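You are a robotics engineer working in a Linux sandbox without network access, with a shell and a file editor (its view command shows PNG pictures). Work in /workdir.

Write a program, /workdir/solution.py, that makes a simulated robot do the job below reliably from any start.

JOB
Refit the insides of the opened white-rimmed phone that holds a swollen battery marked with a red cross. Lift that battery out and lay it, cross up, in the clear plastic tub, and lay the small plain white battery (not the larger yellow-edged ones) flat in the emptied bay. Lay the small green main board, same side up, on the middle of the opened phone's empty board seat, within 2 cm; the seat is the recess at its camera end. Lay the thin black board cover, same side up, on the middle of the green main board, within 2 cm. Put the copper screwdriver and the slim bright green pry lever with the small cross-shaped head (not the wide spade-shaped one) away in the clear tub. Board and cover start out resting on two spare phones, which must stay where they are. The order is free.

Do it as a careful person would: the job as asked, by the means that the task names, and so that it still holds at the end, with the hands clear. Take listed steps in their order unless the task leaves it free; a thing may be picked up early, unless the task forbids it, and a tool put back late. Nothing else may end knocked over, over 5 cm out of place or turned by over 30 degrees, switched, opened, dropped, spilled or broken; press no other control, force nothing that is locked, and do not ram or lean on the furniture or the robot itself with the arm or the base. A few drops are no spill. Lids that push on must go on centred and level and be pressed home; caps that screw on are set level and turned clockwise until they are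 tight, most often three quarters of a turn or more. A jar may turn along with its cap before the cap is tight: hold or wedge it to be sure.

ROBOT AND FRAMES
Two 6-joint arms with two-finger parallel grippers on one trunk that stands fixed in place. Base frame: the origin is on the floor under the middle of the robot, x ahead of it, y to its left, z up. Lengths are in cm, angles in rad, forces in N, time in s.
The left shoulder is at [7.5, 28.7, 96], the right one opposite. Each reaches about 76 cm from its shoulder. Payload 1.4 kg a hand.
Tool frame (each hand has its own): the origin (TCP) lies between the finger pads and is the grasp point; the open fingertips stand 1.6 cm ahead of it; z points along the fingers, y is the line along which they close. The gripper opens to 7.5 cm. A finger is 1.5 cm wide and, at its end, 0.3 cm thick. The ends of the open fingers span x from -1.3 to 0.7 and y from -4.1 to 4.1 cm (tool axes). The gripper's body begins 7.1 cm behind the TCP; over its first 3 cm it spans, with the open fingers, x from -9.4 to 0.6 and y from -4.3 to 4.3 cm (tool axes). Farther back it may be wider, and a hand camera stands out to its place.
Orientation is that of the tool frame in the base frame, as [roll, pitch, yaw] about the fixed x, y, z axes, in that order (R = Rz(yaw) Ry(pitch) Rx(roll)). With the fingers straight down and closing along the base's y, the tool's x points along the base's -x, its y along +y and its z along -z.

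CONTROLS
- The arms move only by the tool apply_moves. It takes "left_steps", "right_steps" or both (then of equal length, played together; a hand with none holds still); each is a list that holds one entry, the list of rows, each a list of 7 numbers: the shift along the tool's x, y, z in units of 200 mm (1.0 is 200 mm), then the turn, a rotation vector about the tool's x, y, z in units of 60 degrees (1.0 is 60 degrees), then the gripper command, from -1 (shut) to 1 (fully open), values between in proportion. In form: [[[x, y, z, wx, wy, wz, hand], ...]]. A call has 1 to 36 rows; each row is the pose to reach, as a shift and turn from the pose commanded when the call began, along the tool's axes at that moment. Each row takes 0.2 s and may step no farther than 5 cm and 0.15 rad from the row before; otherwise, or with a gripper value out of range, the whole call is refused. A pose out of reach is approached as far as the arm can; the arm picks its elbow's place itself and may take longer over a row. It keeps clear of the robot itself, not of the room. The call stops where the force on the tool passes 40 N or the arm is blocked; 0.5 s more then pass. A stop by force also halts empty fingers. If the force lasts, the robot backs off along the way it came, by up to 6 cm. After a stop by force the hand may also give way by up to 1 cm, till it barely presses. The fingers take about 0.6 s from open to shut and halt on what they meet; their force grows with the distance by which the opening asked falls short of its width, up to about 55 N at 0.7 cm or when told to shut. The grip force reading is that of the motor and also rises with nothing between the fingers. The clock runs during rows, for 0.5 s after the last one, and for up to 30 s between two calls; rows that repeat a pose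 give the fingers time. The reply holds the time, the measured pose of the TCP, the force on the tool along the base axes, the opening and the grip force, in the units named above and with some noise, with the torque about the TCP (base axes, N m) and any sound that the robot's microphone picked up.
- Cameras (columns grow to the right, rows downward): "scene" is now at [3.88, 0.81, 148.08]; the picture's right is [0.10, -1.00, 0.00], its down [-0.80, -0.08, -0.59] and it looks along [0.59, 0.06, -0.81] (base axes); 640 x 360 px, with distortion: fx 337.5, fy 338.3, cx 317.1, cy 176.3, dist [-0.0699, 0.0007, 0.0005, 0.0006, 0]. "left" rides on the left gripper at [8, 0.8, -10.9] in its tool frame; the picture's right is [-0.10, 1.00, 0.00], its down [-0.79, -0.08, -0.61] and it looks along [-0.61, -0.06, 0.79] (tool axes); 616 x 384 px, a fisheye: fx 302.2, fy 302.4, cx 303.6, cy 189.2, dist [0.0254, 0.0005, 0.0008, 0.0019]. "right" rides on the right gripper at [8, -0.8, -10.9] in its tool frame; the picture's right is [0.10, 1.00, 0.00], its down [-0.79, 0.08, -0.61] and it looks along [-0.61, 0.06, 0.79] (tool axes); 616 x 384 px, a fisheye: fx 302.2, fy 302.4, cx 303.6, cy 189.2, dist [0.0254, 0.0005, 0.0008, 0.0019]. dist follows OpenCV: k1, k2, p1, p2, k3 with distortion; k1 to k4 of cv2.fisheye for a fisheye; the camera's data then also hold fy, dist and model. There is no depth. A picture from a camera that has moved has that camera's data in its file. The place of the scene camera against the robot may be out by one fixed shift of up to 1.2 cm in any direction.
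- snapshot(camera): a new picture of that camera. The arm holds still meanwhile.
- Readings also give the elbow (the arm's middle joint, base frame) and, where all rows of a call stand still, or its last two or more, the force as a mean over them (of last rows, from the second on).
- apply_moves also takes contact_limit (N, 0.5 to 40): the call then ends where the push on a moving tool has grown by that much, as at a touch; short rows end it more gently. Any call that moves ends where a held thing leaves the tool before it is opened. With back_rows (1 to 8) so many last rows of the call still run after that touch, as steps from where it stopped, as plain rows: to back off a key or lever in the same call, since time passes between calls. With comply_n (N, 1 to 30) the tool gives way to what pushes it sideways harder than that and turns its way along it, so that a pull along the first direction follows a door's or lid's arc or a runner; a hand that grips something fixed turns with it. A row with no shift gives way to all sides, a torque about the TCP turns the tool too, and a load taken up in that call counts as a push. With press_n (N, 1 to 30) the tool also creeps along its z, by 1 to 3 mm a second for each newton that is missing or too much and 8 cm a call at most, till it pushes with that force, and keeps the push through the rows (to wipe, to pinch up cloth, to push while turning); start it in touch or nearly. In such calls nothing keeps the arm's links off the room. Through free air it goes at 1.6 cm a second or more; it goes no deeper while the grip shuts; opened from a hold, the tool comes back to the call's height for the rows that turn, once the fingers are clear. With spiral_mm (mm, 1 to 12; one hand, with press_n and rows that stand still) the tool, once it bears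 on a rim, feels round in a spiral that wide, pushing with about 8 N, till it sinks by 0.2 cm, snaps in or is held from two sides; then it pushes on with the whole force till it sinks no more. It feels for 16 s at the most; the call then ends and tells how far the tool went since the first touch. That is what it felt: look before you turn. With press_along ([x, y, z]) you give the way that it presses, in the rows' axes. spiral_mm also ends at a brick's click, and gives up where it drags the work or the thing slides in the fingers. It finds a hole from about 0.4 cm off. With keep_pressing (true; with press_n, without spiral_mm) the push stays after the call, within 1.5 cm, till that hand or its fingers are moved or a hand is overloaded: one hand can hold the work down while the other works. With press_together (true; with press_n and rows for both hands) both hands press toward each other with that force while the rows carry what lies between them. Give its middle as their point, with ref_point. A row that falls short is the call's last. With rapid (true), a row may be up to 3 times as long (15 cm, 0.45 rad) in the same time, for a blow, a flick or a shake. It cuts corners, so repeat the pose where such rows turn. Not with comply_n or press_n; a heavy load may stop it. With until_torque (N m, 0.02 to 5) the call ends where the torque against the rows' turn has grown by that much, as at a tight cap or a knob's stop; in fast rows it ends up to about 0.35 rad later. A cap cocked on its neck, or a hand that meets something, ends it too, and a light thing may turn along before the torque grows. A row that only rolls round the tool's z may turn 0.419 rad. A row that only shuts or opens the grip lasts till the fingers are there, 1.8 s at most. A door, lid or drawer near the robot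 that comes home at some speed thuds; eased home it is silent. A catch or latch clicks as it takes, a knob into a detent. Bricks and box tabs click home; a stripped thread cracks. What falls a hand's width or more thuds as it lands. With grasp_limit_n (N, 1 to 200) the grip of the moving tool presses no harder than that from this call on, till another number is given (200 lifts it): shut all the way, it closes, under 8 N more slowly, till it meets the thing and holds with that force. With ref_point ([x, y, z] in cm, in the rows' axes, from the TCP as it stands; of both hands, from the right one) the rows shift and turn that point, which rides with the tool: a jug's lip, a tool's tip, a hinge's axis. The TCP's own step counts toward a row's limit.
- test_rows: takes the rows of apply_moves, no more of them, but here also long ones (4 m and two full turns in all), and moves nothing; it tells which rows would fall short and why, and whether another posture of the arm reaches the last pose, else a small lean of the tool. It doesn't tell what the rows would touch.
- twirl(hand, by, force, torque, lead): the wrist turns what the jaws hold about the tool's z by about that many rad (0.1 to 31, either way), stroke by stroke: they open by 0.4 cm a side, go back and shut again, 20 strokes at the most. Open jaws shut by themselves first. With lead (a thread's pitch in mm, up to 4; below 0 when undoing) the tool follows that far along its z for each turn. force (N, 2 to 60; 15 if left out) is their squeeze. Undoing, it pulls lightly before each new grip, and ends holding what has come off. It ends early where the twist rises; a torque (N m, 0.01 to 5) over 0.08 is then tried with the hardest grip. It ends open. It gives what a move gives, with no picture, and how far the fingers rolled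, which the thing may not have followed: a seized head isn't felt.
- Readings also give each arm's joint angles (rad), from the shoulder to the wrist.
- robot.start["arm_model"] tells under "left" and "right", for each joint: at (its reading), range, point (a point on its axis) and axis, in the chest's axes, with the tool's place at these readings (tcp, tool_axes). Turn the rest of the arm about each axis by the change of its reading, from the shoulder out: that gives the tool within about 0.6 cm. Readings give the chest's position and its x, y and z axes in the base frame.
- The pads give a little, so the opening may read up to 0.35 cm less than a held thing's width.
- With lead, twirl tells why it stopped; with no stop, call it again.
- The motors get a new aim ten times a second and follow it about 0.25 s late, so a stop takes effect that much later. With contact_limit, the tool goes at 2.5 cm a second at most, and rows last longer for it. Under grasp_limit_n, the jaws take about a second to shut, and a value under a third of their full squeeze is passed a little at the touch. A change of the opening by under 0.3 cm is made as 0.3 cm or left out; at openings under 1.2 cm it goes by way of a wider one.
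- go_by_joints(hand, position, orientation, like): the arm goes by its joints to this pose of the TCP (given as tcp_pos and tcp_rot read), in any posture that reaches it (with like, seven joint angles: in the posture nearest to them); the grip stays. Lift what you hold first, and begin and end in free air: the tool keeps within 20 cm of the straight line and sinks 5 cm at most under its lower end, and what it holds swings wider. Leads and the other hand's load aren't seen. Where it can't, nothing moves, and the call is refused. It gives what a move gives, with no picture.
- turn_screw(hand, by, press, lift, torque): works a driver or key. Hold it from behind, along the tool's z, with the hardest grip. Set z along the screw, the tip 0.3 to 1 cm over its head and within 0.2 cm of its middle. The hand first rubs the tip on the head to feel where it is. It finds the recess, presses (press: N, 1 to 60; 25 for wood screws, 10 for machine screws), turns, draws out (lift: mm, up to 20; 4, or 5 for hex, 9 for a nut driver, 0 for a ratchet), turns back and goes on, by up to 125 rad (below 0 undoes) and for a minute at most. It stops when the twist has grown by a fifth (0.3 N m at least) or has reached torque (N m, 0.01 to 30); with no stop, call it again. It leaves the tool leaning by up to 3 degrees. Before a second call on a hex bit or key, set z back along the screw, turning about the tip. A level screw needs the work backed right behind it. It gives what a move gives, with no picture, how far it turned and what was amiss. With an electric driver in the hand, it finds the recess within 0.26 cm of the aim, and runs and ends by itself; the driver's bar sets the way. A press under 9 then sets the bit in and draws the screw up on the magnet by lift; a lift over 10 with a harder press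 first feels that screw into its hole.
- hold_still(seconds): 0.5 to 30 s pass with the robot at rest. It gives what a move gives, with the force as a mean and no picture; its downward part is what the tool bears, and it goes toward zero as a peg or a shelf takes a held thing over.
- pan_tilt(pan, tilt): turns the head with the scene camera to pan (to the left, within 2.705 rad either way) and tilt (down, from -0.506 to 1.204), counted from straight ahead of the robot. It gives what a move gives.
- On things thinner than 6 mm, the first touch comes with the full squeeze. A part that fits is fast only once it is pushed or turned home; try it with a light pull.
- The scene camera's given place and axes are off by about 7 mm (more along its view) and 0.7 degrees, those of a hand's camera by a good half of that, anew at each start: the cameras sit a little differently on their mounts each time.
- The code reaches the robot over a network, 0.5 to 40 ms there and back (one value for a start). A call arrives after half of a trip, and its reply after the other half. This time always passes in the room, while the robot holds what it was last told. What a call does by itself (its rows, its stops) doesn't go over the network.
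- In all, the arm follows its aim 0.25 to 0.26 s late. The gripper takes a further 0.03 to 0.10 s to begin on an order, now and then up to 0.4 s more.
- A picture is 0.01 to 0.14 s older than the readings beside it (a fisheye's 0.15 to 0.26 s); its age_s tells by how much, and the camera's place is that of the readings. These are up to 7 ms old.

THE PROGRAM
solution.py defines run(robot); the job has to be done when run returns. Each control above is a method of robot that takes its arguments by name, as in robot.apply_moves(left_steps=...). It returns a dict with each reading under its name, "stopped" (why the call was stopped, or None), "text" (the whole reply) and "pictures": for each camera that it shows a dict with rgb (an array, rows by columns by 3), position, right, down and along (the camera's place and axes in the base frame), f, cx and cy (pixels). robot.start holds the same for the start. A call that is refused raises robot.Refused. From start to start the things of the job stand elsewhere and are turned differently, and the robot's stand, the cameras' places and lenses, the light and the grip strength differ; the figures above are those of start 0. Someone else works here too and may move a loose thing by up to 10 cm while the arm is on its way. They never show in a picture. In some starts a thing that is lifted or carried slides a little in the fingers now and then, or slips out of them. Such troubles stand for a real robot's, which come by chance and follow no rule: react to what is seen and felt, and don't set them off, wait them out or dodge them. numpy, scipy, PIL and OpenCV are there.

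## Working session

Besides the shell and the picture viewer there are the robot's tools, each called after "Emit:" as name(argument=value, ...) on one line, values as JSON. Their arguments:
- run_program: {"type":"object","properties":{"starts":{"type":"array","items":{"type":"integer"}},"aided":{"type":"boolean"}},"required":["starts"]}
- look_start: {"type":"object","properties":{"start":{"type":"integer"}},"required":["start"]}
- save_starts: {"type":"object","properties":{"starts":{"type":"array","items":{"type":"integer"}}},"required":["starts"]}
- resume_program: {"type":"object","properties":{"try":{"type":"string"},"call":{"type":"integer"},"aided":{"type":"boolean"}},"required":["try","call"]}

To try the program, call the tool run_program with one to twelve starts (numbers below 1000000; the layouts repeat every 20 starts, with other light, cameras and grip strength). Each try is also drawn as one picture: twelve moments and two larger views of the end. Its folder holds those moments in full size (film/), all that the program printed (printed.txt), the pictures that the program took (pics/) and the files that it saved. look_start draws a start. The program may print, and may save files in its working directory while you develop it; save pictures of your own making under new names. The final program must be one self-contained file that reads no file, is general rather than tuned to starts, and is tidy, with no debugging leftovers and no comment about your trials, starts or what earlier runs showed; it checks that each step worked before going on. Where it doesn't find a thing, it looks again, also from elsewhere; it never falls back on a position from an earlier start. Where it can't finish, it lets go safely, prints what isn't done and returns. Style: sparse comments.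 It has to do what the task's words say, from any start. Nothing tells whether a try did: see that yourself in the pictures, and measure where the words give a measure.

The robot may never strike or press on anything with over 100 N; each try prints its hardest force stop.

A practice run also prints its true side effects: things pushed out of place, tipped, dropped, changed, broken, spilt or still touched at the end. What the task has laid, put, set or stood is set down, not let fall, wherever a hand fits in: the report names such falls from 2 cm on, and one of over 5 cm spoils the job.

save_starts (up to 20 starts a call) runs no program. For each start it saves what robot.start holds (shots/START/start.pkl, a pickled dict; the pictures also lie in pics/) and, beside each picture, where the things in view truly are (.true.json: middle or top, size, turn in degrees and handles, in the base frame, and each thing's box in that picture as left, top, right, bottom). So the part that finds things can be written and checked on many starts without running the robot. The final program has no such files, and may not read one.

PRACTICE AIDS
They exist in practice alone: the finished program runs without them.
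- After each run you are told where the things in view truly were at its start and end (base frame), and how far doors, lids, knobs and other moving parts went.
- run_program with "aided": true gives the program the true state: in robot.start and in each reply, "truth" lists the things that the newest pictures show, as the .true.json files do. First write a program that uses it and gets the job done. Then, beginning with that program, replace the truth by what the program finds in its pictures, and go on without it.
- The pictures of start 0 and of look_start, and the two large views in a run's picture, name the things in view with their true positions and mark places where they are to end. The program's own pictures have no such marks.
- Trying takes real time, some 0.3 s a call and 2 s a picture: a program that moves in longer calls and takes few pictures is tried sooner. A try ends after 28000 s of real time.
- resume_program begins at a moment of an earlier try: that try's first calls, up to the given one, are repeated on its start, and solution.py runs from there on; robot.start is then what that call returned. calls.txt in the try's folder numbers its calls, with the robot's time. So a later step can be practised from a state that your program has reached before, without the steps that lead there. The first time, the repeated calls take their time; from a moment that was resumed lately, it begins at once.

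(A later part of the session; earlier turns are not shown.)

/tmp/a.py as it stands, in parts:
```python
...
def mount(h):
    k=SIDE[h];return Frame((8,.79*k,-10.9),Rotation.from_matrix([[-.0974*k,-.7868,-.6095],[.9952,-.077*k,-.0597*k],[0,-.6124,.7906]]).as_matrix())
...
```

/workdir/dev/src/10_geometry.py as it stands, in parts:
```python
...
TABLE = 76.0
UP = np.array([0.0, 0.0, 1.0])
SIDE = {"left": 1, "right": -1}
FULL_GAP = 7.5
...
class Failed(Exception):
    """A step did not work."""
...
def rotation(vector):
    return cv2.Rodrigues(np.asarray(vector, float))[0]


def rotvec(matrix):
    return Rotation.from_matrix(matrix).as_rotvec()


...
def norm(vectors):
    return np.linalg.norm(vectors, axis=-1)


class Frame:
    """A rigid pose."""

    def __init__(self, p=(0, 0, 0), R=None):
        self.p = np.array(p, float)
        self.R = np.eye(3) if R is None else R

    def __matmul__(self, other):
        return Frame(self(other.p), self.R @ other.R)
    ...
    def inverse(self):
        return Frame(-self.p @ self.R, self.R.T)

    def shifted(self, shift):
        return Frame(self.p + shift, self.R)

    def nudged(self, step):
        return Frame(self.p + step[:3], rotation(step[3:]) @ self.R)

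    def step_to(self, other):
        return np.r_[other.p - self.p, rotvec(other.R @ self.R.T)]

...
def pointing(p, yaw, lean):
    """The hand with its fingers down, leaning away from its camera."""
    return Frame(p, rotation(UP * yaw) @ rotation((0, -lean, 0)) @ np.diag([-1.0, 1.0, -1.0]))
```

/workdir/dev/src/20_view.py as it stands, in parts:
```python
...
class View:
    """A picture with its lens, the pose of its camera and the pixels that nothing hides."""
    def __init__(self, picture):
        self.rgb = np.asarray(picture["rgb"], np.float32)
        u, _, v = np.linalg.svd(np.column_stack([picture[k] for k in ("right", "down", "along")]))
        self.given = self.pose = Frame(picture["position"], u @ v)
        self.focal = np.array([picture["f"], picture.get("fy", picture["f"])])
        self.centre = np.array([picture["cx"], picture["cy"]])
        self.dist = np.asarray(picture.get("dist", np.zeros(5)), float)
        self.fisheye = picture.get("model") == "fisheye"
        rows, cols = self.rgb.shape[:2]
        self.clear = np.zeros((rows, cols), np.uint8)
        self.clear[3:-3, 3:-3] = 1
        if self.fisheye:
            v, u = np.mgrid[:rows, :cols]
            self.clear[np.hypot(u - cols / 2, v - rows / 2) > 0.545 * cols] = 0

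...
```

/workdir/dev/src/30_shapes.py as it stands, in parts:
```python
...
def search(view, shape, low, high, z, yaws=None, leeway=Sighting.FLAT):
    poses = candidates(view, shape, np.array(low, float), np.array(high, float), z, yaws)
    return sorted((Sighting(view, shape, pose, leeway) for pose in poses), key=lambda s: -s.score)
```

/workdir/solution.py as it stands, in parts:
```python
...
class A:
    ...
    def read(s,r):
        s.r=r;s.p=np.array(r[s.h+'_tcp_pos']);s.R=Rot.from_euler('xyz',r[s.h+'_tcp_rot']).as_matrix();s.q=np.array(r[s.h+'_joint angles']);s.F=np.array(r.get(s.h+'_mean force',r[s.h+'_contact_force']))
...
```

View /workdir/pics/a.png

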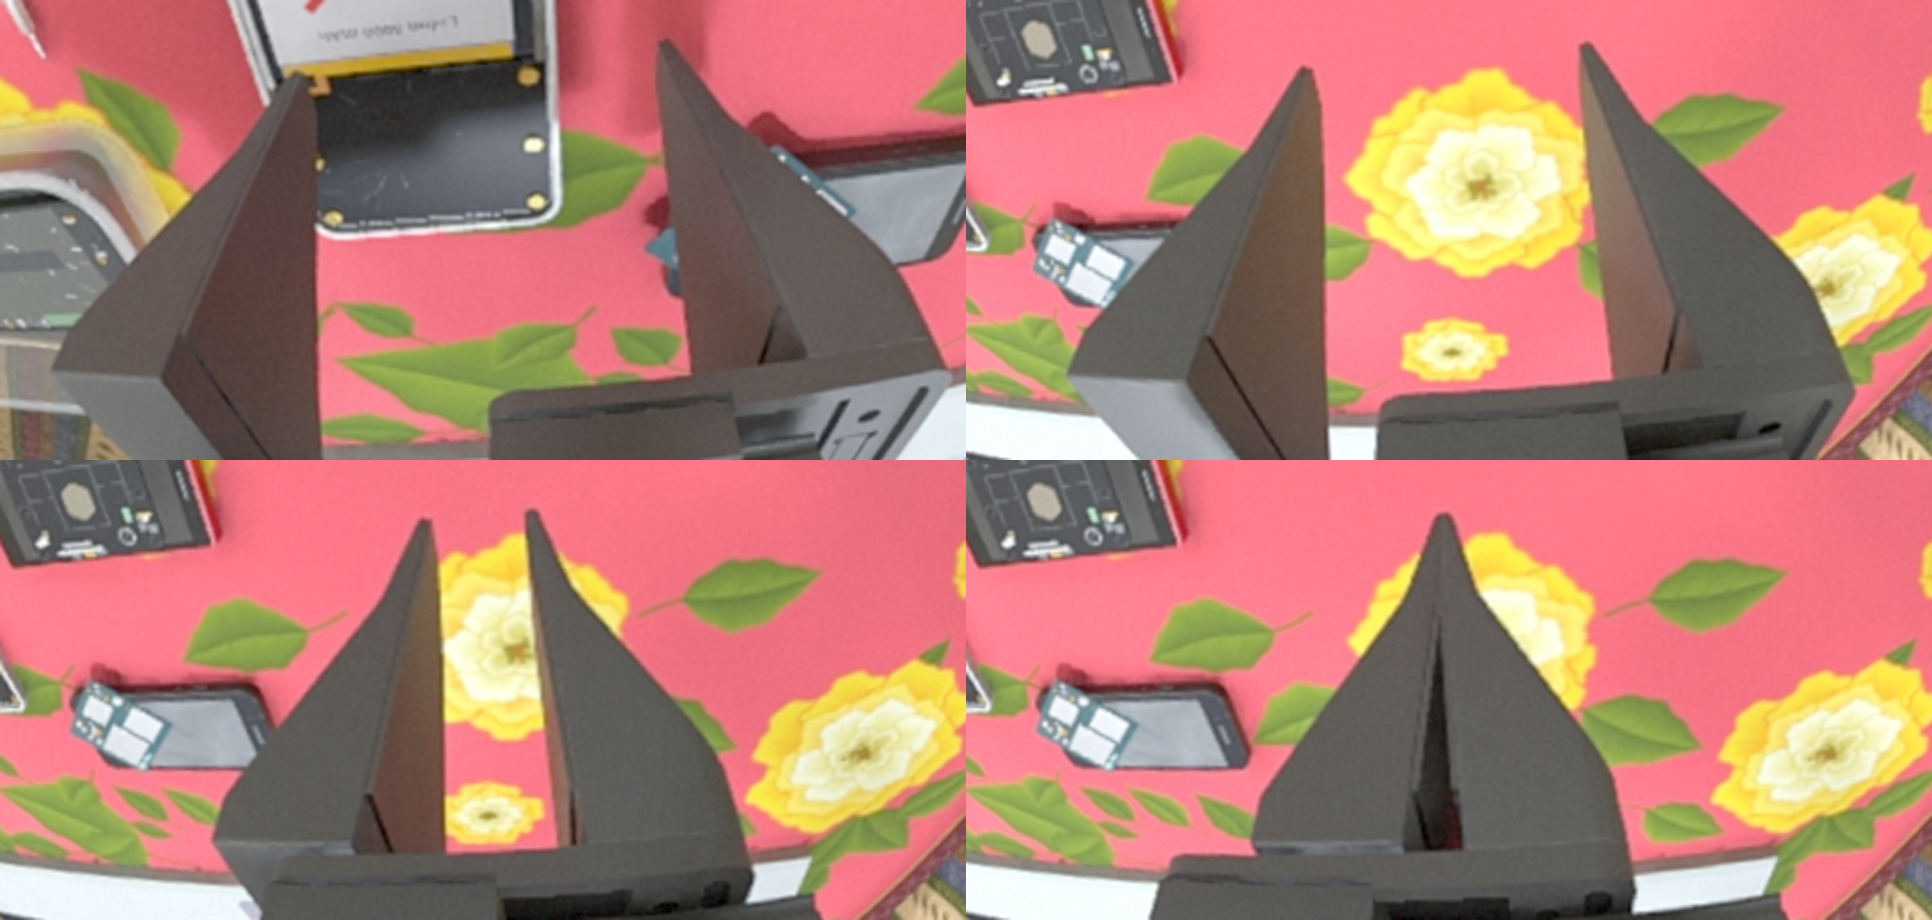

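```bash
cd /workdir/dev; cat > src/40_arm.py <<'E'
# ---------------------------------------------------------------- the arms

def twists(axes, arms):
    return np.vstack([np.cross(axes, arms).T, axes.T])


class Chain:
    """The kinematics of one arm."""

    ELBOW, STRAIGHT = 2, 0.3

    def __init__(self, model, chest):
        used = norm(np.array(model["axis"])) > 0.5
        self.home, limits, points, axes = (np.array(model[k])[used] for k in ("at", "range", "point", "axis"))
        self.low, self.high = limits.T
        self.points, self.axes = chest(points), axes / norm(axes)[:, None] @ chest.R.T
        self.tool = chest @ Frame(model["tcp"], squared(model["tool_axes"]))

    def forward(self, q):
        """The tool's pose, the joints' axes and a point on each."""
        R, p, axes, points = np.eye(3), np.zeros(3), [], []
        for axis, point, angle in zip(self.axes, self.points, q - self.home):
            axes.append(R @ axis)
            points.append(R @ point + p)
            R = R @ rotation(axis * angle)
            p = points[-1] - R @ point
        return Frame(p, R) @ self.tool, np.array(axes), np.array(points)

    def solve(self, pose, q=None):
        q = self.home if q is None else q
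        scale = np.array([1, 1, 1, 20, 20, 20])
        for _ in range(20):
            tool, axes, points = self.forward(q)
            error = tool.step_to(pose) * scale
            if norm(error) < 0.004:
                return q
            J = twists(axes, tool.p - points) * scale[:, None]
            step = np.linalg.solve(J.T @ J + 0.1 * norm(error) * np.eye(6), J.T @ error)
            q = np.clip(q + step * min(1, 0.6 / abs(step).max()), self.low - 0.1, self.high + 0.1)
            q[self.ELBOW] = max(q[self.ELBOW], self.STRAIGHT)
        return None

    def room(self, q):
        """How far these joint angles are from the arm's limits."""
        if q is None:
            return -1.0
        return min((q - self.low).min(), (self.high - q).min(), 0.3 * (q[self.ELBOW] - self.STRAIGHT))


class Drift:
    """A Kalman filter for the step from where the motors put a hand camera to where it truly is."""

    JOINTS = [0.025] * 6
    TABLE_MAP = [0.8, 0.8, 0.5, 0.005, 0.005, 0.015]
    WANDER = np.array([0.25, 0.25, 0.25, 0.008, 0.008, 0.008])
    PLAY = np.array([0.06, 0.06, 0.06, 0.002, 0.002, 0.002])

    def __init__(self, chain):
        self.chain, self.q = chain, chain.home
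        self.state = np.zeros(18)
        self.doubt = np.diag(np.r_[self.JOINTS, self.TABLE_MAP, self.WANDER] ** 2)

    def terms(self, q, camera):
        _, axes, points = self.chain.forward(q)
        H = np.c_[twists(axes, camera.p - points), np.eye(6, 3), twists(np.eye(3), camera.p - UP * TABLE), np.eye(6)]
        return H, np.r_[np.ones(12), np.full(6, np.exp(-norm(q - self.q)))]

    def apply(self, q, camera):
        H, keep = self.terms(q, camera)
        return camera.nudged(H @ (keep * self.state))

    def advance(self, q, camera):
        """Moves on to these joint angles and gives the covariance of the camera's pose."""
        H, keep = self.terms(q, camera)
        self.q, self.state, self.doubt = q, keep * self.state, self.doubt * np.outer(keep, keep)
        self.doubt[12:, 12:] += np.diag((1 - keep[-1] ** 2) * self.WANDER ** 2 + self.PLAY ** 2)
        return H @ self.doubt @ H.T

    def learn(self, camera, view):
        H, _ = self.terms(self.q, camera)
        self.doubt = np.linalg.inv(np.linalg.inv(self.doubt) + H.T @ view.certainty @ H)
        self.state += self.doubt @ H.T @ view.certainty @ (camera.step_to(view.pose) - H @ self.state)


class Arm:
    """One arm. Its methods take and give true poses of the tool."""

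    # How far friction lets each joint trail its command.
    SLACK = np.array([4, 13, 8, 4, 5, 5]) * 1e-3

    def __init__(self, robot, side):
        self.robot, self.side = robot, side
        start = robot.start
        self.chain = Chain(start["arm_model"][side], Frame(start["chest position"], squared(start["chest axes"])))
        self.drift = Drift(self.chain)
        self.q = self.chain.home
        self.note(start)
        self.command, self.opening, self.parked = self.q, FULL_GAP, False
        self.mount = self.reading.inverse() @ View(start["pictures"][side]).given

    def note(self, reply):
        turn = Rotation.from_euler("xyz", reply[self.side + "_tcp_rot"]).as_matrix()
        self.reading = Frame(reply[self.side + "_tcp_pos"], turn)
        self.gap = reply[self.side + "_finger_gap"]
        q = self.chain.solve(self.reading, self.q)
        self.q = self.q if q is None else q

    def true_pose(self, q):
        return self.drift.apply(q, self.chain.forward(q)[0] @ self.mount) @ self.mount.inverse()

    @property
    def pose(self):
        return self.true_pose(self.q)

    def joints_for(self, pose, q=None):
        """The joint readings at which the tool truly has this pose, or None."""
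        if q is None:
            q = self.chain.solve(pose.shifted(0.08 * (self.chain.points[0] - pose.p)))
        for _ in range(3):
            if q is not None:
                q = self.chain.solve(pose.nudged(self.true_pose(q).step_to(self.chain.forward(q)[0])), q)
        return q

    def reaches(self, pose, room=0.1):
        return self.chain.room(self.joints_for(pose)) > room

    def follow(self, path, **options):
        """Runs through these joint angles, leading each joint by what friction holds it back."""
        q, lag, commands = self.q, self.q - self.command, []
        for goal in path:
            lag = np.clip(lag - 4 * (goal - q), np.minimum(lag, -self.SLACK), np.maximum(lag, self.SLACK))
            if len(path) > 2:
                lag += 0.5 * (np.clip(lag, -self.SLACK, self.SLACK) - lag)
            q = goal
            commands.append(q - lag)
        self.send(commands, **options)

    def send(self, commands, **options):
        for first in range(0, len(commands), 36):
            part, origin = commands[first:first + 36], self.chain.forward(self.command)[0].inverse()
            steps = [origin @ self.chain.forward(q)[0] for q in part]
            grip = 2 * self.opening / FULL_GAP - 1
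            rows = [np.r_[step.p / 20, rotvec(step.R) * 3 / np.pi, grip].tolist() for step in steps]
            reply = self.robot.apply_moves(**{self.side + "_steps": [rows]}, **options)
            self.note(reply)
            self.command, self.parked = part[-1], False
            if reply["stopped"] or "out of reach" in reply["text"] or abs(self.q - self.command).max() > 0.2:
                self.command = self.q
                raise Failed(f"the {self.side} arm stopped short: {reply['stopped']}")

    def path_to(self, poses, pace):
        """Joint angles row by row, never sagging under the straight way between two poses."""
        path = [self.q]
        for pose in poses:
            start, goal = path[-1], self.joints_for(pose)
            if self.chain.room(goal) < 0.02:
                raise Failed(f"the {self.side} arm cannot reach {pose.p.round()}")
            a, b = (self.chain.forward(q)[0].p for q in (start, goal))
            rows = int(max(1.5 * norm(b - a) / pace, norm(goal - start) / 0.085)) + 1
            for t in np.arange(1, rows + 1) / rows:
                t = 0.5 * t + 0.5 * t * t * (3 - 2 * t)
                q = start + t * (goal - start)
                tool = self.chain.forward(q)[0]
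                lifted = self.chain.solve(tool.shifted(UP * max(a[2] + t * (b - a)[2] - tool.p[2], 0)), q)
                path.append(lifted if self.chain.room(lifted) > 0.02 else q)
        return path[1:]

    def go(self, *poses, pace=4.0):
        self.follow(self.path_to(poses, pace))

    def settle(self, pose, within):
        """Goes to a pose and corrects until each coordinate is within its tolerance."""
        for _ in range(5):
            if (abs(miss(self.pose, pose)) < within).all():
                break
            self.go(pose, pace=2.0)

    def set_fingers(self, opening, rows=3, **options):
        self.opening = float(np.clip(opening, 0, FULL_GAP))
        self.send([self.command] * rows, **options)

    def park(self):
        if not self.parked:
            sign = SIDE[self.side]
            pose = pointing((22, 44 * sign, 100), 0.3 * sign, 0)
            turn = Rotation.from_matrix(pose.R).as_euler("xyz")
            self.note(self.robot.go_by_joints(hand=self.side, position=pose.p.tolist(), orientation=turn.tolist()))
            self.command, self.parked = self.chain.solve(pose), True

    def picture(self):
        return View(self.robot.snapshot(camera=self.side)["pictures"][self.side])

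    def gripper(self, gap):
        """The fingers and the body as convex solids in the tool frame."""
        finger = np.array([(0.6, 0, 1.6), (0.6, 0.4, 1.6), (-0.9, 0, 1.6), (0.6, 2.7, -5), (0.6, 3, -7.2),
                           (0.6, 0, -7.2), (-8, 0, -6)]) + (0, gap / 2, 0)
        body = [(x, y, z) for x in (0.6, -8) for y in (-6, -2, 2, 6) for z in (-6.1, -11)]
        return [finger, finger * (1, -1, 1), np.array(body)]


E
python - <<'E'
import re
p='/workdir/dev/src/10_geometry.py';s=open(p).read()
s=s.replace('''class Frame:''','''def squared(axes):
    """The rotation matrix nearest to these three axes."""
    u, _, v = np.linalg.svd(np.array(axes, float).T)
    return u @ v


class Frame:''')
s+='''def miss(hand, goal):
    """The step from a hand pose to its goal, along and about its heading, its closing line and the vertical."""
    across = goal.R[:, 1] * (1, 1, 0)
    return (hand.step_to(goal).reshape(2, 3) @ squared([np.cross(across, UP), across, UP])).ravel()


'''
open(p,'w').write(s)
p='/workdir/dev/src/20_view.py';s=open(p).read()
s=s.replace('''        u, _, v = np.linalg.svd(np.column_stack([picture[k] for k in ("right", "down", "along")]))
        self.given = self.pose = Frame(picture["position"], u @ v)
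''','''        self.given = self.pose = Frame(picture["position"], squared([picture[k] for k in ("right", "down", "along")]))
''')
open(p,'w').write(s)
E
cat > wrap.py <<'E'


# ================================================================ dev wrapper
import pickle, sys, time, traceback
np.set_printoptions(precision=2, suppress=True, linewidth=200)
class Spy:
    def __init__(s, robot):
        s.robot = robot; s.start = robot.start; s.Refused = robot.Refused; s.log = [('start', {}, robot.start)]
    def __getattr__(s, name):
        def call(**kw):
            r = getattr(s.robot, name)(**kw); s.log.append((name, kw, r)); return r
        return call
def trace(*a):
    print('[%d]' % (len(SPY.log) - 1), *[round(float(x), 2) if isinstance(x, (float, np.floating)) else x for x in a], file=OUT)
_run = run
def run(robot):
    global SPY, OUT
    SPY = Spy(robot); OUT = open('out.txt', 'w', buffering=1); t = time.process_time()
    try: _run(SPY)
    finally:
        trace('cpu', time.process_time() - t); pickle.dump(SPY.log, open('log.pkl', 'wb'))
E
cat > e1.py <<'E'
def run(robot):
    arms={s:Arm(robot,s) for s in SIDE}
    for a in arms.values(): a.park()
    robot.pan_tilt(pan=-.1,tilt=1.05)
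    scene=View(robot.snapshot(camera='scene')['pictures']['scene'])
    ph=search(scene,SHAPES['phone'],(25,-25),(68,25),TABLE)[0].pose
    trace(ph.p)
    for s,a in arms.items():
        k=SIDE[s]
        for (dx,dy,z,yaw,gap) in ((-6,5*k+5,91,-.5*k,7.5),(-3,3+10*k+(k>0)*12,86,-.0*k,2.),(-4,4+10*k,88,-1.*k,7.5),(-3,3+10*k+(k>0)*12,82,-.0*k,4.5),(-3,3+10*k+(k>0)*12,82,-.0*k,0)):
            a.opening=gap;p=pointing(np.r_[ph.p[:2]+(dx,dy),z],yaw,0)
            while not a.reaches(p): p=p.shifted((-1,k*.5,0))
            a.go(p)
            if gap==0:a.set_fingers(0)
            trace(s,miss(a.pose,p)*[1,1,1,57,57,57],(a.q-a.command)*1e3,a.gap);a.picture()
        a.park()
E
cat src/*.py e1.py wrap.py > ../solution.py; df -h /workdir | tail -1; du -sh /workdir/runs
```

```text
/dev/vda        252G  2.2G   80G   3% /
730M	/workdir/runs
```

Emit:
run_program(starts=[20,22,23,27,29,30,32,33,34,35,36,39], aided=true)

```text
start 20: the program ran to its end; ended at 36 s after 28 calls; force stops 0; side effects: none; picture: runs/007_start20/film.png
truly, at the start (base frame, cm): screwdriver middle [50.6, -10.0, 76.5], turned -92.0 degrees; parts tub middle [63.7, -17.9, 78.0], turned 90.0 degrees; pry lever middle [48.0, -14.0, 76.2], turned 0.0 degrees; swollen battery middle [54.3, -0.1, 76.8], turned -90.0 degrees; parts tub top [63.7, -17.9, 76.4], turned 90.0 degrees; spare battery middle [52.4, -31.5, 76.2], turned 4.0 degrees; battery bay top [54.1, -0.1, 76.4], turned -90.0 degrees; main board middle [65.7, 10.5, 77.1], turned -153.0 degrees; board cover seat top [60.4, 0.0, 76.5], turned -90.0 degrees; board cover middle [51.0, 14.0, 77.1], turned -90.0 degrees; speaker module middle [49.7, 0.0, 76.6], turned -90.0 degrees; phone middle [51.0, 14.0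, 76.5], turned 0.0 degrees; opened phone middle [56.0, 0.0, 76.4], turned -90.0 degrees; small phone frame middle [63.1, -17.6, 77.4], turned -177.0 degrees; small phone frame middle [64.6, -17.7, 76.7], turned 178.0 degrees
truly, at the end (base frame, cm): screwdriver middle [50.6, -10.0, 76.5], turned -92.0 degrees; parts tub middle [63.7, -17.9, 78.0], turned 90.0 degrees; pry lever middle [48.0, -14.0, 76.2], turned 0.0 degrees; swollen battery middle [54.3, -0.1, 76.8], turned -90.0 degrees; parts tub top [63.7, -17.9, 76.4], turned 90.0 degrees; spare battery middle [52.4, -31.5, 76.2], turned 4.0 degrees; battery bay top [54.1, -0.1, 76.4], turned -90.0 degrees; main board middle [65.7, 10.5, 77.1], turned -153.0 degrees; board cover seat top [60.4, 0.0, 76.5], turned -90.0 degrees; board cover middle [51.0, 14.0, 77.1], turned -90.0 degrees
truly, parts that move: swivel cap turns from 0 (shut) to 360 (open) degrees: 0 at the start, 0 to 0 on the way, 0 at the end; tweezer leg turns from 0 (shut) to 3 (open) degrees: -0 at the start, -0 to -0 on the way, -0 at the end

start 22: the program ran to its end; ended at 36 s after 28 calls; force stops 0; side effects: none; picture: runs/007_start22/film.png
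truly, at the start (base frame, cm): screwdriver middle [35.6, -10.0, 76.5], turned -92.0 degrees; parts tub middle [44.9, -26.0, 78.0], turned 102.0 degrees; pry lever middle [33.0, -14.0, 76.2], turned 0.0 degrees; swollen battery middle [39.3, -0.1, 76.8], turned -90.0 degrees; parts tub top [44.9, -26.0, 76.4], turned 102.0 degrees; spare battery middle [29.2, -36.1, 76.2], turned 60.0 degrees; battery bay top [39.1, -0.1, 76.4], turned -90.0 degrees; main board middle [50.4, 9.8, 77.1], turned 150.0 degrees; board cover seat top [45.4, 0.0, 76.5], turned -90.0 degrees; board cover middle [36.0, 14.0, 77.1], turned -90.0 degrees; speaker module middle [34.7, 0.0, 76.6], turned -90.0 degrees; phone middle [36.0, 14.0, 76.5], turned 0.0 degrees; small phone frame middle [44.2, -25.8, 77.4], turned -165.0 degrees; opened phone middle [41.0, 0.0, 76.4], turned -90.0 degrees; swivel cap middle [29.7, -10.0, 77.0], turned to 0.0 degrees (shut 0.0, open 360.0); small phone frame middle [45.7, -25.6, 76.7], turned -170.0 degrees
truly, at the end (base frame, cm): screwdriver middle [35.6, -10.0, 76.5], turned -92.0 degrees; parts tub middle [44.9, -26.0, 78.0], turned 102.0 degrees; pry lever middle [33.0, -14.0, 76.2], turned 0.0 degrees; swollen battery middle [39.3, -0.1, 76.8], turned -90.0 degrees; parts tub top [44.9, -26.0, 76.4], turned 102.0 degrees; spare battery middle [29.2, -36.1, 76.2], turned 60.0 degrees; battery bay top [39.1, -0.1, 76.4], turned -90.0 degrees; main board middle [50.4, 9.8, 77.1], turned 150.0 degrees; board cover seat top [45.4, 0.0, 76.5], turned -90.0 degrees; board cover middle [36.0, 14.0, 77.1], turned -90.0 degrees; small phone frame middle [44.2, -25.8, 77.4], turned -165.0 degrees; small phone frame middle [45.7, -25.6, 76.7], turned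 -170.0 degrees; phone middle [36.0, 14.0, 76.5], turned 0.0 degrees; swivel cap middle [29.7, -10.0, 77.0], turned to 0.0 degrees (shut 0.0, open 360.0); screw dish middle [56.5, -42.5, 76.7], turned -90.0 degrees
truly, parts that move: swivel cap turns from 0 (shut) to 360 (open) degrees: 0 at the start, 0 to 0 on the way, 0 at the end; tweezer leg turns from 0 (shut) to 3 (open) degrees: -0 at the start, -0 to -0 on the way, -0 at the end

start 23: the program ran to its end; ended at 36 s after 28 calls; force stops 0; side effects: none; picture: runs/007_start23/film.png
truly, at the start (base frame, cm): screwdriver middle [45.6, -10.0, 76.5], turned -92.0 degrees; parts tub middle [58.0, -16.0, 78.0], turned -90.0 degrees; pry lever middle [43.0, -14.0, 76.2], turned 0.0 degrees; swollen battery middle [49.3, -0.1, 76.8], turned -90.0 degrees; parts tub top [58.0, -16.0, 76.4], turned -90.0 degrees; spare battery middle [44.4, -27.0, 76.2], turned 90.0 degrees; battery bay top [49.1, -0.1, 76.4], turned -90.0 degrees; main board middle [59.3, 15.8, 77.1], turned 165.0 degrees; board cover seat top [55.4, 0.0, 76.5], turned -90.0 degrees; board cover middle [46.0, 14.0, 77.1], turned -90.0 degrees; speaker module middle [44.7, 0.0, 76.6], turned -90.0 degrees; phone middle [46.0, 14.0, 76.5], turned 0.0 degrees; opened phone middle [51.0, 0.0, 76.4], turned -90.0 degrees; small phone frame middle [57.1, -16.2, 76.7], turned -2.0 degrees; small phone frame middle [58.6, -16.3, 77.4], turned 3.0 degrees; small phone middle [60.0, 13.0, 76.5], turned 0.0 degrees
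truly, at the end (base frame, cm): screwdriver middle [45.6, -10.0, 76.5], turned -92.0 degrees; parts tub middle [58.0, -16.0, 78.0], turned -90.0 degrees; pry lever middle [43.0, -14.0, 76.2], turned 0.0 degrees; swollen battery middle [49.3, -0.1, 76.8], turned -90.0 degrees; parts tub top [58.0, -16.0, 76.4], turned -90.0 degrees; spare battery middle [44.4, -27.0, 76.2], turned 90.0 degrees; battery bay top [49.1, -0.1, 76.4], turned -90.0 degrees; main board middle [59.3, 15.8, 77.1], turned 165.0 degrees; board cover seat top [55.4, 0.0, 76.5], turned -90.0 degrees; board cover middle [46.0, 14.0, 77.1], turned -90.0 degrees; phone middle [46.0, 14.0, 76.5], turned 0.0 degrees
truly, parts that move: swivel cap turns from 0 (shut) to 360 (open) degrees: 0 at the start, 0 to 0 on the way, 0 at the end; tweezer leg turns from 0 (shut) to 3 (open) degrees: -0 at the start, -0 to -0 on the way, -0 at the end

start 27: the program ran to its end; ended at 36 s after 28 calls; force stops 0; side effects: none; picture: runs/007_start27/film.png
truly, at the start (base frame, cm): screwdriver middle [35.6, -5.0, 76.5], turned -92.0 degrees; parts tub middle [47.6, -21.2, 78.0], turned 90.0 degrees; pry lever middle [33.0, -9.0, 76.2], turned 0.0 degrees; swollen battery middle [39.4, 4.9, 76.8], turned -90.0 degrees; parts tub top [47.6, -21.2, 76.4], turned 90.0 degrees; spare battery middle [30.4, -24.3, 76.2], turned -18.0 degrees; battery bay top [39.1, 4.9, 76.4], turned -90.0 degrees; main board middle [50.9, 20.2, 77.1], turned 163.0 degrees; board cover seat top [45.4, 5.0, 76.5], turned -90.0 degrees; board cover middle [36.0, 19.0, 77.1], turned -90.0 degrees; swivel cap middle [29.7, -5.0, 77.0], turned to 0.0 degrees (shut 0.0, open 360.0); phone middle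 [36.0, 19.0, 76.5], turned 0.0 degrees; speaker module middle [34.7, 5.0, 76.6], turned -90.0 degrees; opened phone middle [41.0, 5.0, 76.4], turned -90.0 degrees; small phone frame middle [47.0, -20.9, 77.4], turned -177.0 degrees; small phone frame middle [48.5, -21.0, 76.7], turned 178.0 degrees
truly, at the end (base frame, cm): screwdriver middle [35.6, -5.0, 76.5], turned -92.0 degrees; parts tub middle [47.6, -21.2, 78.0], turned 90.0 degrees; pry lever middle [33.0, -9.0, 76.2], turned 0.0 degrees; swollen battery middle [39.4, 4.9, 76.8], turned -90.0 degrees; parts tub top [47.6, -21.2, 76.4], turned 90.0 degrees; spare battery middle [30.4, -24.3, 76.2], turned -18.0 degrees; battery bay top [39.1, 4.9, 76.4], turned -90.0 degrees; main board middle [50.9, 20.2, 77.1], turned 163.0 degrees; board cover seat top [45.4, 5.0, 76.5], turned -90.0 degrees; board cover middle [36.0, 19.0, 77.1], turned -90.0 degrees; phone middle [36.0, 19.0, 76.5], turned 0.0 degrees; small phone frame middle [47.0, -20.9, 77.4], turned -177.0 degrees; small phone frame middle [48.5, -21.0, 76.7], turned 178.0 degrees; screw dish middle [56.5, -37.5, 76.7], turned -90.0 degrees
truly, parts that move: swivel cap turns from 0 (shut) to 360 (open) degrees: 0 at the start, 0 to 0 on the way, 0 at the end; tweezer leg turns from 0 (shut) to 3 (open) degrees: -0 at the start, -0 to -0 on the way, -0 at the end

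start 29: the program ran to its end; ended at 36 s after 28 calls; force stops 0; side effects: none; picture: runs/007_start29/film.png
truly, at the start (base frame, cm): screwdriver middle [40.6, 0.0, 76.5], turned -92.0 degrees; parts tub middle [53.0, -6.0, 78.0], turned -90.0 degrees; pry lever middle [38.0, -4.0, 76.2], turned 0.0 degrees; swollen battery middle [44.3, 9.9, 76.8], turned -90.0 degrees; parts tub top [53.0, -6.0, 76.4], turned -90.0 degrees; spare battery middle [39.5, -18.9, 76.2], turned -129.0 degrees; battery bay top [44.1, 9.9, 76.4], turned -90.0 degrees; main board middle [55.1, 25.3, 77.1], turned 147.0 degrees; board cover seat top [50.4, 10.0, 76.5], turned -90.0 degrees; board cover middle [41.0, 24.0, 77.1], turned -90.0 degrees; swivel cap middle [34.7, 0.0, 77.0], turned to 0.0 degrees (shut 0.0, open 360.0); speaker module middle [39.7, 10.0, 76.6], turned -90.0 degrees; phone middle [41.0, 24.0, 76.5], turned 0.0 degrees; opened phone middle [46.0, 10.0, 76.4], turned -90.0 degrees; small phone middle [55.0, 23.0, 76.5], turned 0.0 degrees; small phone frame middle [52.1, -6.2, 76.7], turned -2.0 degrees
truly, at the end (base frame, cm): screwdriver middle [40.6, 0.0, 76.5], turned -92.0 degrees; parts tub middle [53.0, -6.0, 78.0], turned -90.0 degrees; pry lever middle [38.0, -4.0, 76.2], turned 0.0 degrees; swollen battery middle [44.3, 9.9, 76.8], turned -90.0 degrees; parts tub top [53.0, -6.0, 76.4], turned -90.0 degrees; spare battery middle [39.5, -18.9, 76.2], turned -129.0 degrees; battery bay top [44.1, 9.9, 76.4], turned -90.0 degrees; main board middle [55.1, 25.3, 77.1], turned 147.0 degrees; board cover seat top [50.4, 10.0, 76.5], turned -90.0 degrees; board cover middle [41.0, 24.0, 77.1], turned -90.0 degrees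; phone middle [41.0, 24.0, 76.5], turned 0.0 degrees; speaker module middle [39.7, 10.0, 76.6], turned -90.0 degrees; small phone middle [55.0, 23.0, 76.5], turned 0.0 degrees
truly, parts that move: swivel cap turns from 0 (shut) to 360 (open) degrees: 0 at the start, 0 to 0 on the way, 0 at the end; tweezer leg turns from 0 (shut) to 3 (open) degrees: -0 at the start, -0 to -0 on the way, -0 at the end

start 30: the program ran to its end; ended at 35 s after 28 calls; force stops 0; side effects: none; picture: runs/007_start30/film.png
truly, at the start (base frame, cm): screwdriver middle [40.6, -10.0, 76.5], turned -92.0 degrees; parts tub middle [51.6, -25.6, 78.0], turned 104.0 degrees; pry lever middle [38.0, -14.0, 76.2], turned 0.0 degrees; swollen battery middle [44.3, -0.1, 76.8], turned -90.0 degrees; parts tub top [51.6, -25.6, 76.4], turned 104.0 degrees; spare battery middle [36.8, -28.7, 76.2], turned 173.0 degrees; battery bay top [44.1, -0.1, 76.4], turned -90.0 degrees; main board middle [55.1, 13.5, 77.1], turned -142.0 degrees; board cover seat top [50.4, 0.0, 76.5], turned -90.0 degrees; board cover middle [41.0, 14.0, 77.1], turned -90.0 degrees; swivel cap middle [34.7, -10.0, 77.0], turned to 0.0 degrees (shut 0.0, open 360.0); speaker module middle [39.7, 0.0, 76.6], turned -90.0 degrees; phone middle [41.0, 14.0, 76.5], turned 0.0 degrees; small phone frame middle [50.9, -25.5, 77.4], turned -163.0 degrees; small phone frame middle [52.4, -25.2, 76.7], turned -168.0 degrees; opened phone middle [46.0, 0.0, 76.4], turned -90.0 degrees
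truly, at the end (base frame, cm): screwdriver middle [40.6, -10.0, 76.5], turned -92.0 degrees; parts tub middle [51.6, -25.6, 78.0], turned 104.0 degrees; pry lever middle [38.0, -14.0, 76.2], turned 0.0 degrees; swollen battery middle [44.3, -0.1, 76.8], turned -90.0 degrees; parts tub top [51.6, -25.6, 76.4], turned 104.0 degrees; spare battery middle [36.8, -28.7, 76.2], turned 173.0 degrees; battery bay top [44.1, -0.1, 76.4], turned -90.0 degrees; main board middle [55.1, 13.5, 77.1], turned -142.0 degrees; board cover seat top [50.4, 0.0, 76.5], turned -90.0 degrees; board cover middle [41.0, 14.0, 77.1], turned -90.0 degrees; small phone frame middle [50.9, -25.5, 77.4], turned -163.0 degrees; phone middle [41.0, 14.0, 76.5], turned 0.0 degrees; small phone frame middle [52.4, -25.2, 76.7], turned -168.0 degrees; swivel cap middle [34.7, -10.0, 77.0], turned to 0.0 degrees (shut 0.0, open 360.0)
truly, parts that move: swivel cap turns from 0 (shut) to 360 (open) degrees: 0 at the start, 0 to 0 on the way, 0 at the end; tweezer leg turns from 0 (shut) to 3 (open) degrees: -0 at the start, -0 to -0 on the way, -0 at the end

start 32: the program ran to its end; ended at 37 s after 28 calls; force stops 0; side effects: none; picture: runs/007_start32/film.png
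truly, at the start (base frame, cm): screwdriver middle [30.6, -5.0, 76.5], turned -92.0 degrees; parts tub middle [43.0, -11.0, 78.0], turned -90.0 degrees; pry lever middle [28.0, -9.0, 76.2], turned 0.0 degrees; swollen battery middle [34.4, 4.9, 76.8], turned -90.0 degrees; parts tub top [43.0, -11.0, 76.4], turned -90.0 degrees; spare battery middle [38.8, -25.7, 76.2], turned 84.0 degrees; battery bay top [34.1, 4.9, 76.4], turned -90.0 degrees; main board middle [45.9, 15.6, 77.1], turned 165.0 degrees; board cover seat top [40.4, 5.0, 76.5], turned -90.0 degrees; board cover middle [31.0, 19.0, 77.1], turned -90.0 degrees; speaker module middle [29.7, 5.0, 76.6], turned -90.0 degrees; phone middle [31.0, 19.0, 76.5], turned 0.0 degrees; opened phone middle [36.0, 5.0, 76.4], turned -90.0 degrees; swivel cap middle [24.7, -5.0, 77.0], turned to 0.0 degrees (shut 0.0, open 360.0); small phone frame middle [42.1, -11.2, 76.7], turned -2.0 degrees; small phone frame middle [43.6, -11.3, 77.4], turned 3.0 degrees
truly, at the end (base frame, cm): screwdriver middle [30.6, -5.0, 76.5], turned -92.0 degrees; parts tub middle [43.0, -11.0, 78.0], turned -90.0 degrees; pry lever middle [28.0, -9.0, 76.2], turned 0.0 degrees; swollen battery middle [34.4, 4.9, 76.8], turned -90.0 degrees; parts tub top [43.0, -11.0, 76.4], turned -90.0 degrees; spare battery middle [38.8, -25.7, 76.2], turned 84.0 degrees; battery bay top [34.1, 4.9, 76.4], turned -90.0 degrees; main board middle [45.9, 15.6, 77.1], turned 165.0 degrees; board cover seat top [40.4, 5.0, 76.5], turned -90.0 degrees; board cover middle [31.0, 19.0, 77.1], turned -90.0 degrees; phone middle [31.0, 19.0, 76.5], turned 0.0 degrees; screw dish middle [51.5, -37.5, 76.7], turned -90.0 degrees; small phone middle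 [45.0, 18.0, 76.5], turned 0.0 degrees; temperature dial middle [61.3, -47.8, 79.0], turned to 0.0 degrees (shut 0.0, open 120.0)
truly, parts that move: swivel cap turns from 0 (shut) to 360 (open) degrees: 0 at the start, 0 to 0 on the way, 0 at the end; temperature dial turns from 0 (shut) to 120 (open) degrees: 0 at the start, 0 to 0 on the way, 0 at the end; tweezer leg turns from 0 (shut) to 3 (open) degrees: -0 at the start, -0 to -0 on the way, -0 at the end

start 33: the program ran to its end; ended at 37 s after 28 calls; force stops 0; side effects: none; picture: runs/007_start33/film.png
truly, at the start (base frame, cm): screwdriver middle [35.6, -20.0, 76.5], turned -92.0 degrees; parts tub middle [48.0, -26.0, 78.0], turned -90.0 degrees; pry lever middle [33.0, -24.0, 76.2], turned 0.0 degrees; swollen battery middle [39.3, -10.1, 76.8], turned -90.0 degrees; parts tub top [48.0, -26.0, 76.4], turned -90.0 degrees; spare battery middle [33.6, -36.9, 76.2], turned -160.0 degrees; battery bay top [39.1, -10.1, 76.4], turned -90.0 degrees; main board middle [50.7, -0.1, 77.1], turned -155.0 degrees; board cover seat top [45.4, -10.0, 76.5], turned -90.0 degrees; board cover middle [36.0, 4.0, 77.1], turned -90.0 degrees; phone middle [36.0, 4.0, 76.5], turned 0.0 degrees; swivel cap middle [29.7, -20.0, 77.0], turned to 0.0 degrees (shut 0.0, open 360.0); speaker module middle [34.7, -10.0, 76.6], turned -90.0 degrees; small phone frame middle [47.1, -26.2, 76.7], turned -2.0 degrees; opened phone middle [41.0, -10.0, 76.4], turned -90.0 degrees; small phone frame middle [48.6, -26.3, 77.4], turned 3.0 degrees
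truly, at the end (base frame, cm): screwdriver middle [35.6, -20.0, 76.5], turned -92.0 degrees; parts tub middle [48.0, -26.0, 78.0], turned -90.0 degrees; pry lever middle [33.0, -24.0, 76.2], turned 0.0 degrees; swollen battery middle [39.3, -10.1, 76.8], turned -90.0 degrees; parts tub top [48.0, -26.0, 76.4], turned -90.0 degrees; spare battery middle [33.6, -36.9, 76.2], turned -160.0 degrees; battery bay top [39.1, -10.1, 76.4], turned -90.0 degrees; main board middle [50.7, -0.1, 77.1], turned -155.0 degrees; board cover seat top [45.4, -10.0, 76.5], turned -90.0 degrees; board cover middle [36.0, 4.0, 77.1], turned -90.0 degrees; swivel cap middle [29.7, -20.0, 77.0], turned to 0.0 degrees (shut 0.0, open 360.0); small phone frame middle [47.1, -26.2, 76.7], turned -2.0 degrees; small phone frame middle [48.6, -26.3, 77.4], turned 3.0 degrees; screw dish middle [56.5, -52.5, 76.7], turned -90.0 degrees; speaker module middle [34.7, -10.0, 76.6], turned -90.0 degrees
truly, parts that move: swivel cap turns from 0 (shut) to 360 (open) degrees: 0 at the start, 0 to 0 on the way, 0 at the end; tweezer leg turns from 0 (shut) to 3 (open) degrees: -0 at the start, -0 to -0 on the way, -0 at the end

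start 34: the program ran to its end; ended at 36 s after 28 calls; force stops 0; side effects: none; picture: runs/007_start34/film.png
truly, at the start (base frame, cm): screwdriver middle [45.6, -20.0, 76.5], turned -92.0 degrees; parts tub middle [58.0, -26.0, 78.0], turned -90.0 degrees; pry lever middle [43.0, -24.0, 76.2], turned 0.0 degrees; swollen battery middle [49.3, -10.1, 76.8], turned -90.0 degrees; parts tub top [58.0, -26.0, 76.4], turned -90.0 degrees; spare battery middle [49.8, -41.6, 76.2], turned -168.0 degrees; battery bay top [49.1, -10.1, 76.4], turned -90.0 degrees; main board middle [60.0, -0.4, 77.1], turned 63.0 degrees; board cover seat top [55.4, -10.0, 76.5], turned -90.0 degrees; board cover middle [46.0, 4.0, 77.1], turned -90.0 degrees; phone middle [46.0, 4.0, 76.5], turned 0.0 degrees; speaker module middle [44.7, -10.0, 76.6], turned -90.0 degrees; opened phone middle [51.0, -10.0, 76.4], turned -90.0 degrees; small phone frame middle [57.1, -26.2, 76.7], turned -2.0 degrees; small phone frame middle [58.6, -26.3, 77.4], turned 3.0 degrees; small phone middle [60.0, 3.0, 76.5], turned 0.0 degrees
truly, at the end (base frame, cm): screwdriver middle [45.6, -20.0, 76.5], turned -92.0 degrees; parts tub middle [58.0, -26.0, 78.0], turned -90.0 degrees; pry lever middle [43.0, -24.0, 76.2], turned 0.0 degrees; swollen battery middle [49.3, -10.1, 76.8], turned -90.0 degrees; parts tub top [58.0, -26.0, 76.4], turned -90.0 degrees; spare battery middle [49.8, -41.6, 76.2], turned -168.0 degrees; battery bay top [49.1, -10.1, 76.4], turned -90.0 degrees; main board middle [60.0, -0.4, 77.1], turned 63.0 degrees; board cover seat top [55.4, -10.0, 76.5], turned -90.0 degrees; board cover middle [46.0, 4.0, 77.1], turned -90.0 degrees
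truly, parts that move: swivel cap turns from 0 (shut) to 360 (open) degrees: 0 at the start, 0 to 0 on the way, 0 at the end; tweezer leg turns from 0 (shut) to 3 (open) degrees: -0 at the start, -0 to -0 on the way, -0 at the end

start 35: the program ran to its end; ended at 37 s after 28 calls; force stops 0; side effects: none; picture: runs/007_start35/film.png
truly, at the start (base frame, cm): screwdriver middle [45.6, -5.0, 76.5], turned -92.0 degrees; parts tub middle [58.0, -11.0, 78.0], turned -90.0 degrees; pry lever middle [43.0, -9.0, 76.2], turned 0.0 degrees; swollen battery middle [49.4, 4.9, 76.8], turned -90.0 degrees; parts tub top [58.0, -11.0, 76.4], turned -90.0 degrees; spare battery middle [41.7, -28.6, 76.2], turned 24.0 degrees; battery bay top [49.1, 4.9, 76.4], turned -90.0 degrees; main board middle [59.1, 21.8, 77.1], turned -81.0 degrees; board cover seat top [55.4, 5.0, 76.5], turned -90.0 degrees; board cover middle [46.0, 19.0, 77.1], turned -90.0 degrees; swivel cap middle [39.7, -5.0, 77.0], turned to 0.0 degrees (shut 0.0, open 360.0); speaker module middle [44.7, 5.0, 76.6], turned -90.0 degrees; phone middle [46.0, 19.0, 76.5], turned 0.0 degrees; opened phone middle [51.0, 5.0, 76.4], turned -90.0 degrees; small phone frame middle [57.1, -11.2, 76.7], turned -2.0 degrees; small phone frame middle [58.6, -11.3, 77.4], turned 3.0 degrees
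truly, at the end (base frame, cm): screwdriver middle [45.6, -5.0, 76.5], turned -92.0 degrees; parts tub middle [58.0, -11.0, 78.0], turned -90.0 degrees; pry lever middle [43.0, -9.0, 76.2], turned 0.0 degrees; swollen battery middle [49.4, 4.9, 76.8], turned -90.0 degrees; parts tub top [58.0, -11.0, 76.4], turned -90.0 degrees; spare battery middle [41.7, -28.6, 76.2], turned 24.0 degrees; battery bay top [49.1, 4.9, 76.4], turned -90.0 degrees; main board middle [59.1, 21.8, 77.1], turned -81.0 degrees; board cover seat top [55.4, 5.0, 76.5], turned -90.0 degrees; board cover middle [46.0, 19.0, 77.1], turned -90.0 degrees; phone middle [46.0, 19.0, 76.5], turned 0.0 degrees
truly, parts that move: swivel cap turns from 0 (shut) to 360 (open) degrees: 0 at the start, 0 to 0 on the way, 0 at the end; tweezer leg turns from 0 (shut) to 3 (open) degrees: -0 at the start, -0 to -0 on the way, -0 at the end

start 36: the program ran to its end; ended at 36 s after 28 calls; force stops 0; side effects: none; picture: runs/007_start36/film.png
truly, at the start (base frame, cm): screwdriver middle [40.6, -10.0, 76.5], turned -92.0 degrees; parts tub middle [51.0, -19.1, 78.0], turned 1.0 degrees; pry lever middle [38.0, -14.0, 76.2], turned 0.0 degrees; swollen battery middle [44.3, -0.1, 76.8], turned -90.0 degrees; parts tub top [51.0, -19.1, 76.4], turned 1.0 degrees; spare battery middle [47.1, -34.8, 76.2], turned 32.0 degrees; battery bay top [44.1, -0.1, 76.4], turned -90.0 degrees; main board middle [54.5, 12.1, 77.1], turned 110.0 degrees; board cover seat top [50.4, 0.0, 76.5], turned -90.0 degrees; board cover middle [41.0, 14.0, 77.1], turned -90.0 degrees; swivel cap middle [34.7, -10.0, 77.0], turned to 0.0 degrees (shut 0.0, open 360.0); speaker module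 middle [39.7, 0.0, 76.6], turned -90.0 degrees; phone middle [41.0, 14.0, 76.5], turned 0.0 degrees; opened phone middle [46.0, 0.0, 76.4], turned -90.0 degrees; small phone frame middle [51.3, -18.5, 77.4], turned 94.0 degrees; small phone frame middle [51.2, -20.0, 76.7], turned 89.0 degrees
truly, at the end (base frame, cm): screwdriver middle [40.6, -10.0, 76.5], turned -92.0 degrees; parts tub middle [51.0, -19.1, 78.0], turned 1.0 degrees; pry lever middle [38.0, -14.0, 76.2], turned 0.0 degrees; swollen battery middle [44.3, -0.1, 76.8], turned -90.0 degrees; parts tub top [51.0, -19.1, 76.4], turned 1.0 degrees; spare battery middle [47.1, -34.8, 76.2], turned 32.0 degrees; battery bay top [44.1, -0.1, 76.4], turned -90.0 degrees; main board middle [54.5, 12.1, 77.1], turned 110.0 degrees; board cover seat top [50.4, 0.0, 76.5], turned -90.0 degrees; board cover middle [41.0, 14.0, 77.1], turned -90.0 degrees; phone middle [41.0, 14.0, 76.5], turned 0.0 degrees; swivel cap middle [34.7, -10.0, 77.0], turned to 0.0 degrees (shut 0.0, open 360.0); small phone frame middle [51.2, -20.0, 76.7], turned 89.0 degrees; small phone frame middle [51.3, -18.5, 77.4], turned 94.0 degrees
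truly, parts that move: swivel cap turns from 0 (shut) to 360 (open) degrees: 0 at the start, 0 to 0 on the way, 0 at the end; tweezer leg turns from 0 (shut) to 3 (open) degrees: -0 at the start, -0 to -0 on the way, -0 at the end

start 39: the program ran to its end; ended at 37 s after 28 calls; force stops 0; side effects: none; picture: runs/007_start39/film.png
truly, at the start (base frame, cm): screwdriver middle [30.6, -15.0, 76.5], turned -92.0 degrees; parts tub middle [43.0, -21.0, 78.0], turned -90.0 degrees; pry lever middle [28.0, -19.0, 76.2], turned 0.0 degrees; swollen battery middle [34.3, -5.1, 76.8], turned -90.0 degrees; parts tub top [43.0, -21.0, 76.4], turned -90.0 degrees; spare battery middle [26.3, -32.9, 76.2], turned -55.0 degrees; battery bay top [34.1, -5.1, 76.4], turned -90.0 degrees; main board middle [45.6, 4.5, 77.1], turned -35.0 degrees; board cover seat top [40.4, -5.0, 76.5], turned -90.0 degrees; board cover middle [31.0, 9.0, 77.1], turned -90.0 degrees; speaker module middle [29.7, -5.0, 76.6], turned -90.0 degrees; phone middle [31.0, 9.0, 76.5], turned 0.0 degrees; opened phone middle [36.0, -5.0, 76.4], turned -90.0 degrees; swivel cap middle [24.7, -15.0, 77.0], turned to 0.0 degrees (shut 0.0, open 360.0); small phone frame middle [42.1, -21.2, 76.7], turned -2.0 degrees; small phone frame middle [43.6, -21.3, 77.4], turned 3.0 degrees
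truly, at the end (base frame, cm): screwdriver middle [30.6, -15.0, 76.5], turned -92.0 degrees; parts tub middle [43.0, -21.0, 78.0], turned -90.0 degrees; pry lever middle [28.0, -19.0, 76.2], turned 0.0 degrees; swollen battery middle [34.3, -5.1, 76.8], turned -90.0 degrees; parts tub top [43.0, -21.0, 76.4], turned -90.0 degrees; spare battery middle [26.3, -32.9, 76.2], turned -55.0 degrees; battery bay top [34.1, -5.1, 76.4], turned -90.0 degrees; main board middle [45.6, 4.5, 77.1], turned -35.0 degrees; board cover seat top [40.4, -5.0, 76.5], turned -90.0 degrees; board cover middle [31.0, 9.0, 77.1], turned -90.0 degrees; swivel cap middle [24.7, -15.0, 77.0], turned to 0.0 degrees (shut 0.0, open 360.0); screw dish middle [51.5, -47.5, 76.7], turned -90.0 degrees; small phone frame middle [42.1, -21.2, 76.7], turned -2.0 degrees; small phone frame middle [43.6, -21.3, 77.4], turned 3.0 degrees; phone middle [31.0, 9.0, 76.5], turned 0.0 degrees
truly, parts that move: swivel cap turns from 0 (shut) to 360 (open) degrees: 0 at the start, 0 to 0 on the way, 0 at the end; tweezer leg turns from 0 (shut) to 3 (open) degrees: -0 at the start, -0 to -0 on the way, -0 at the end
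```

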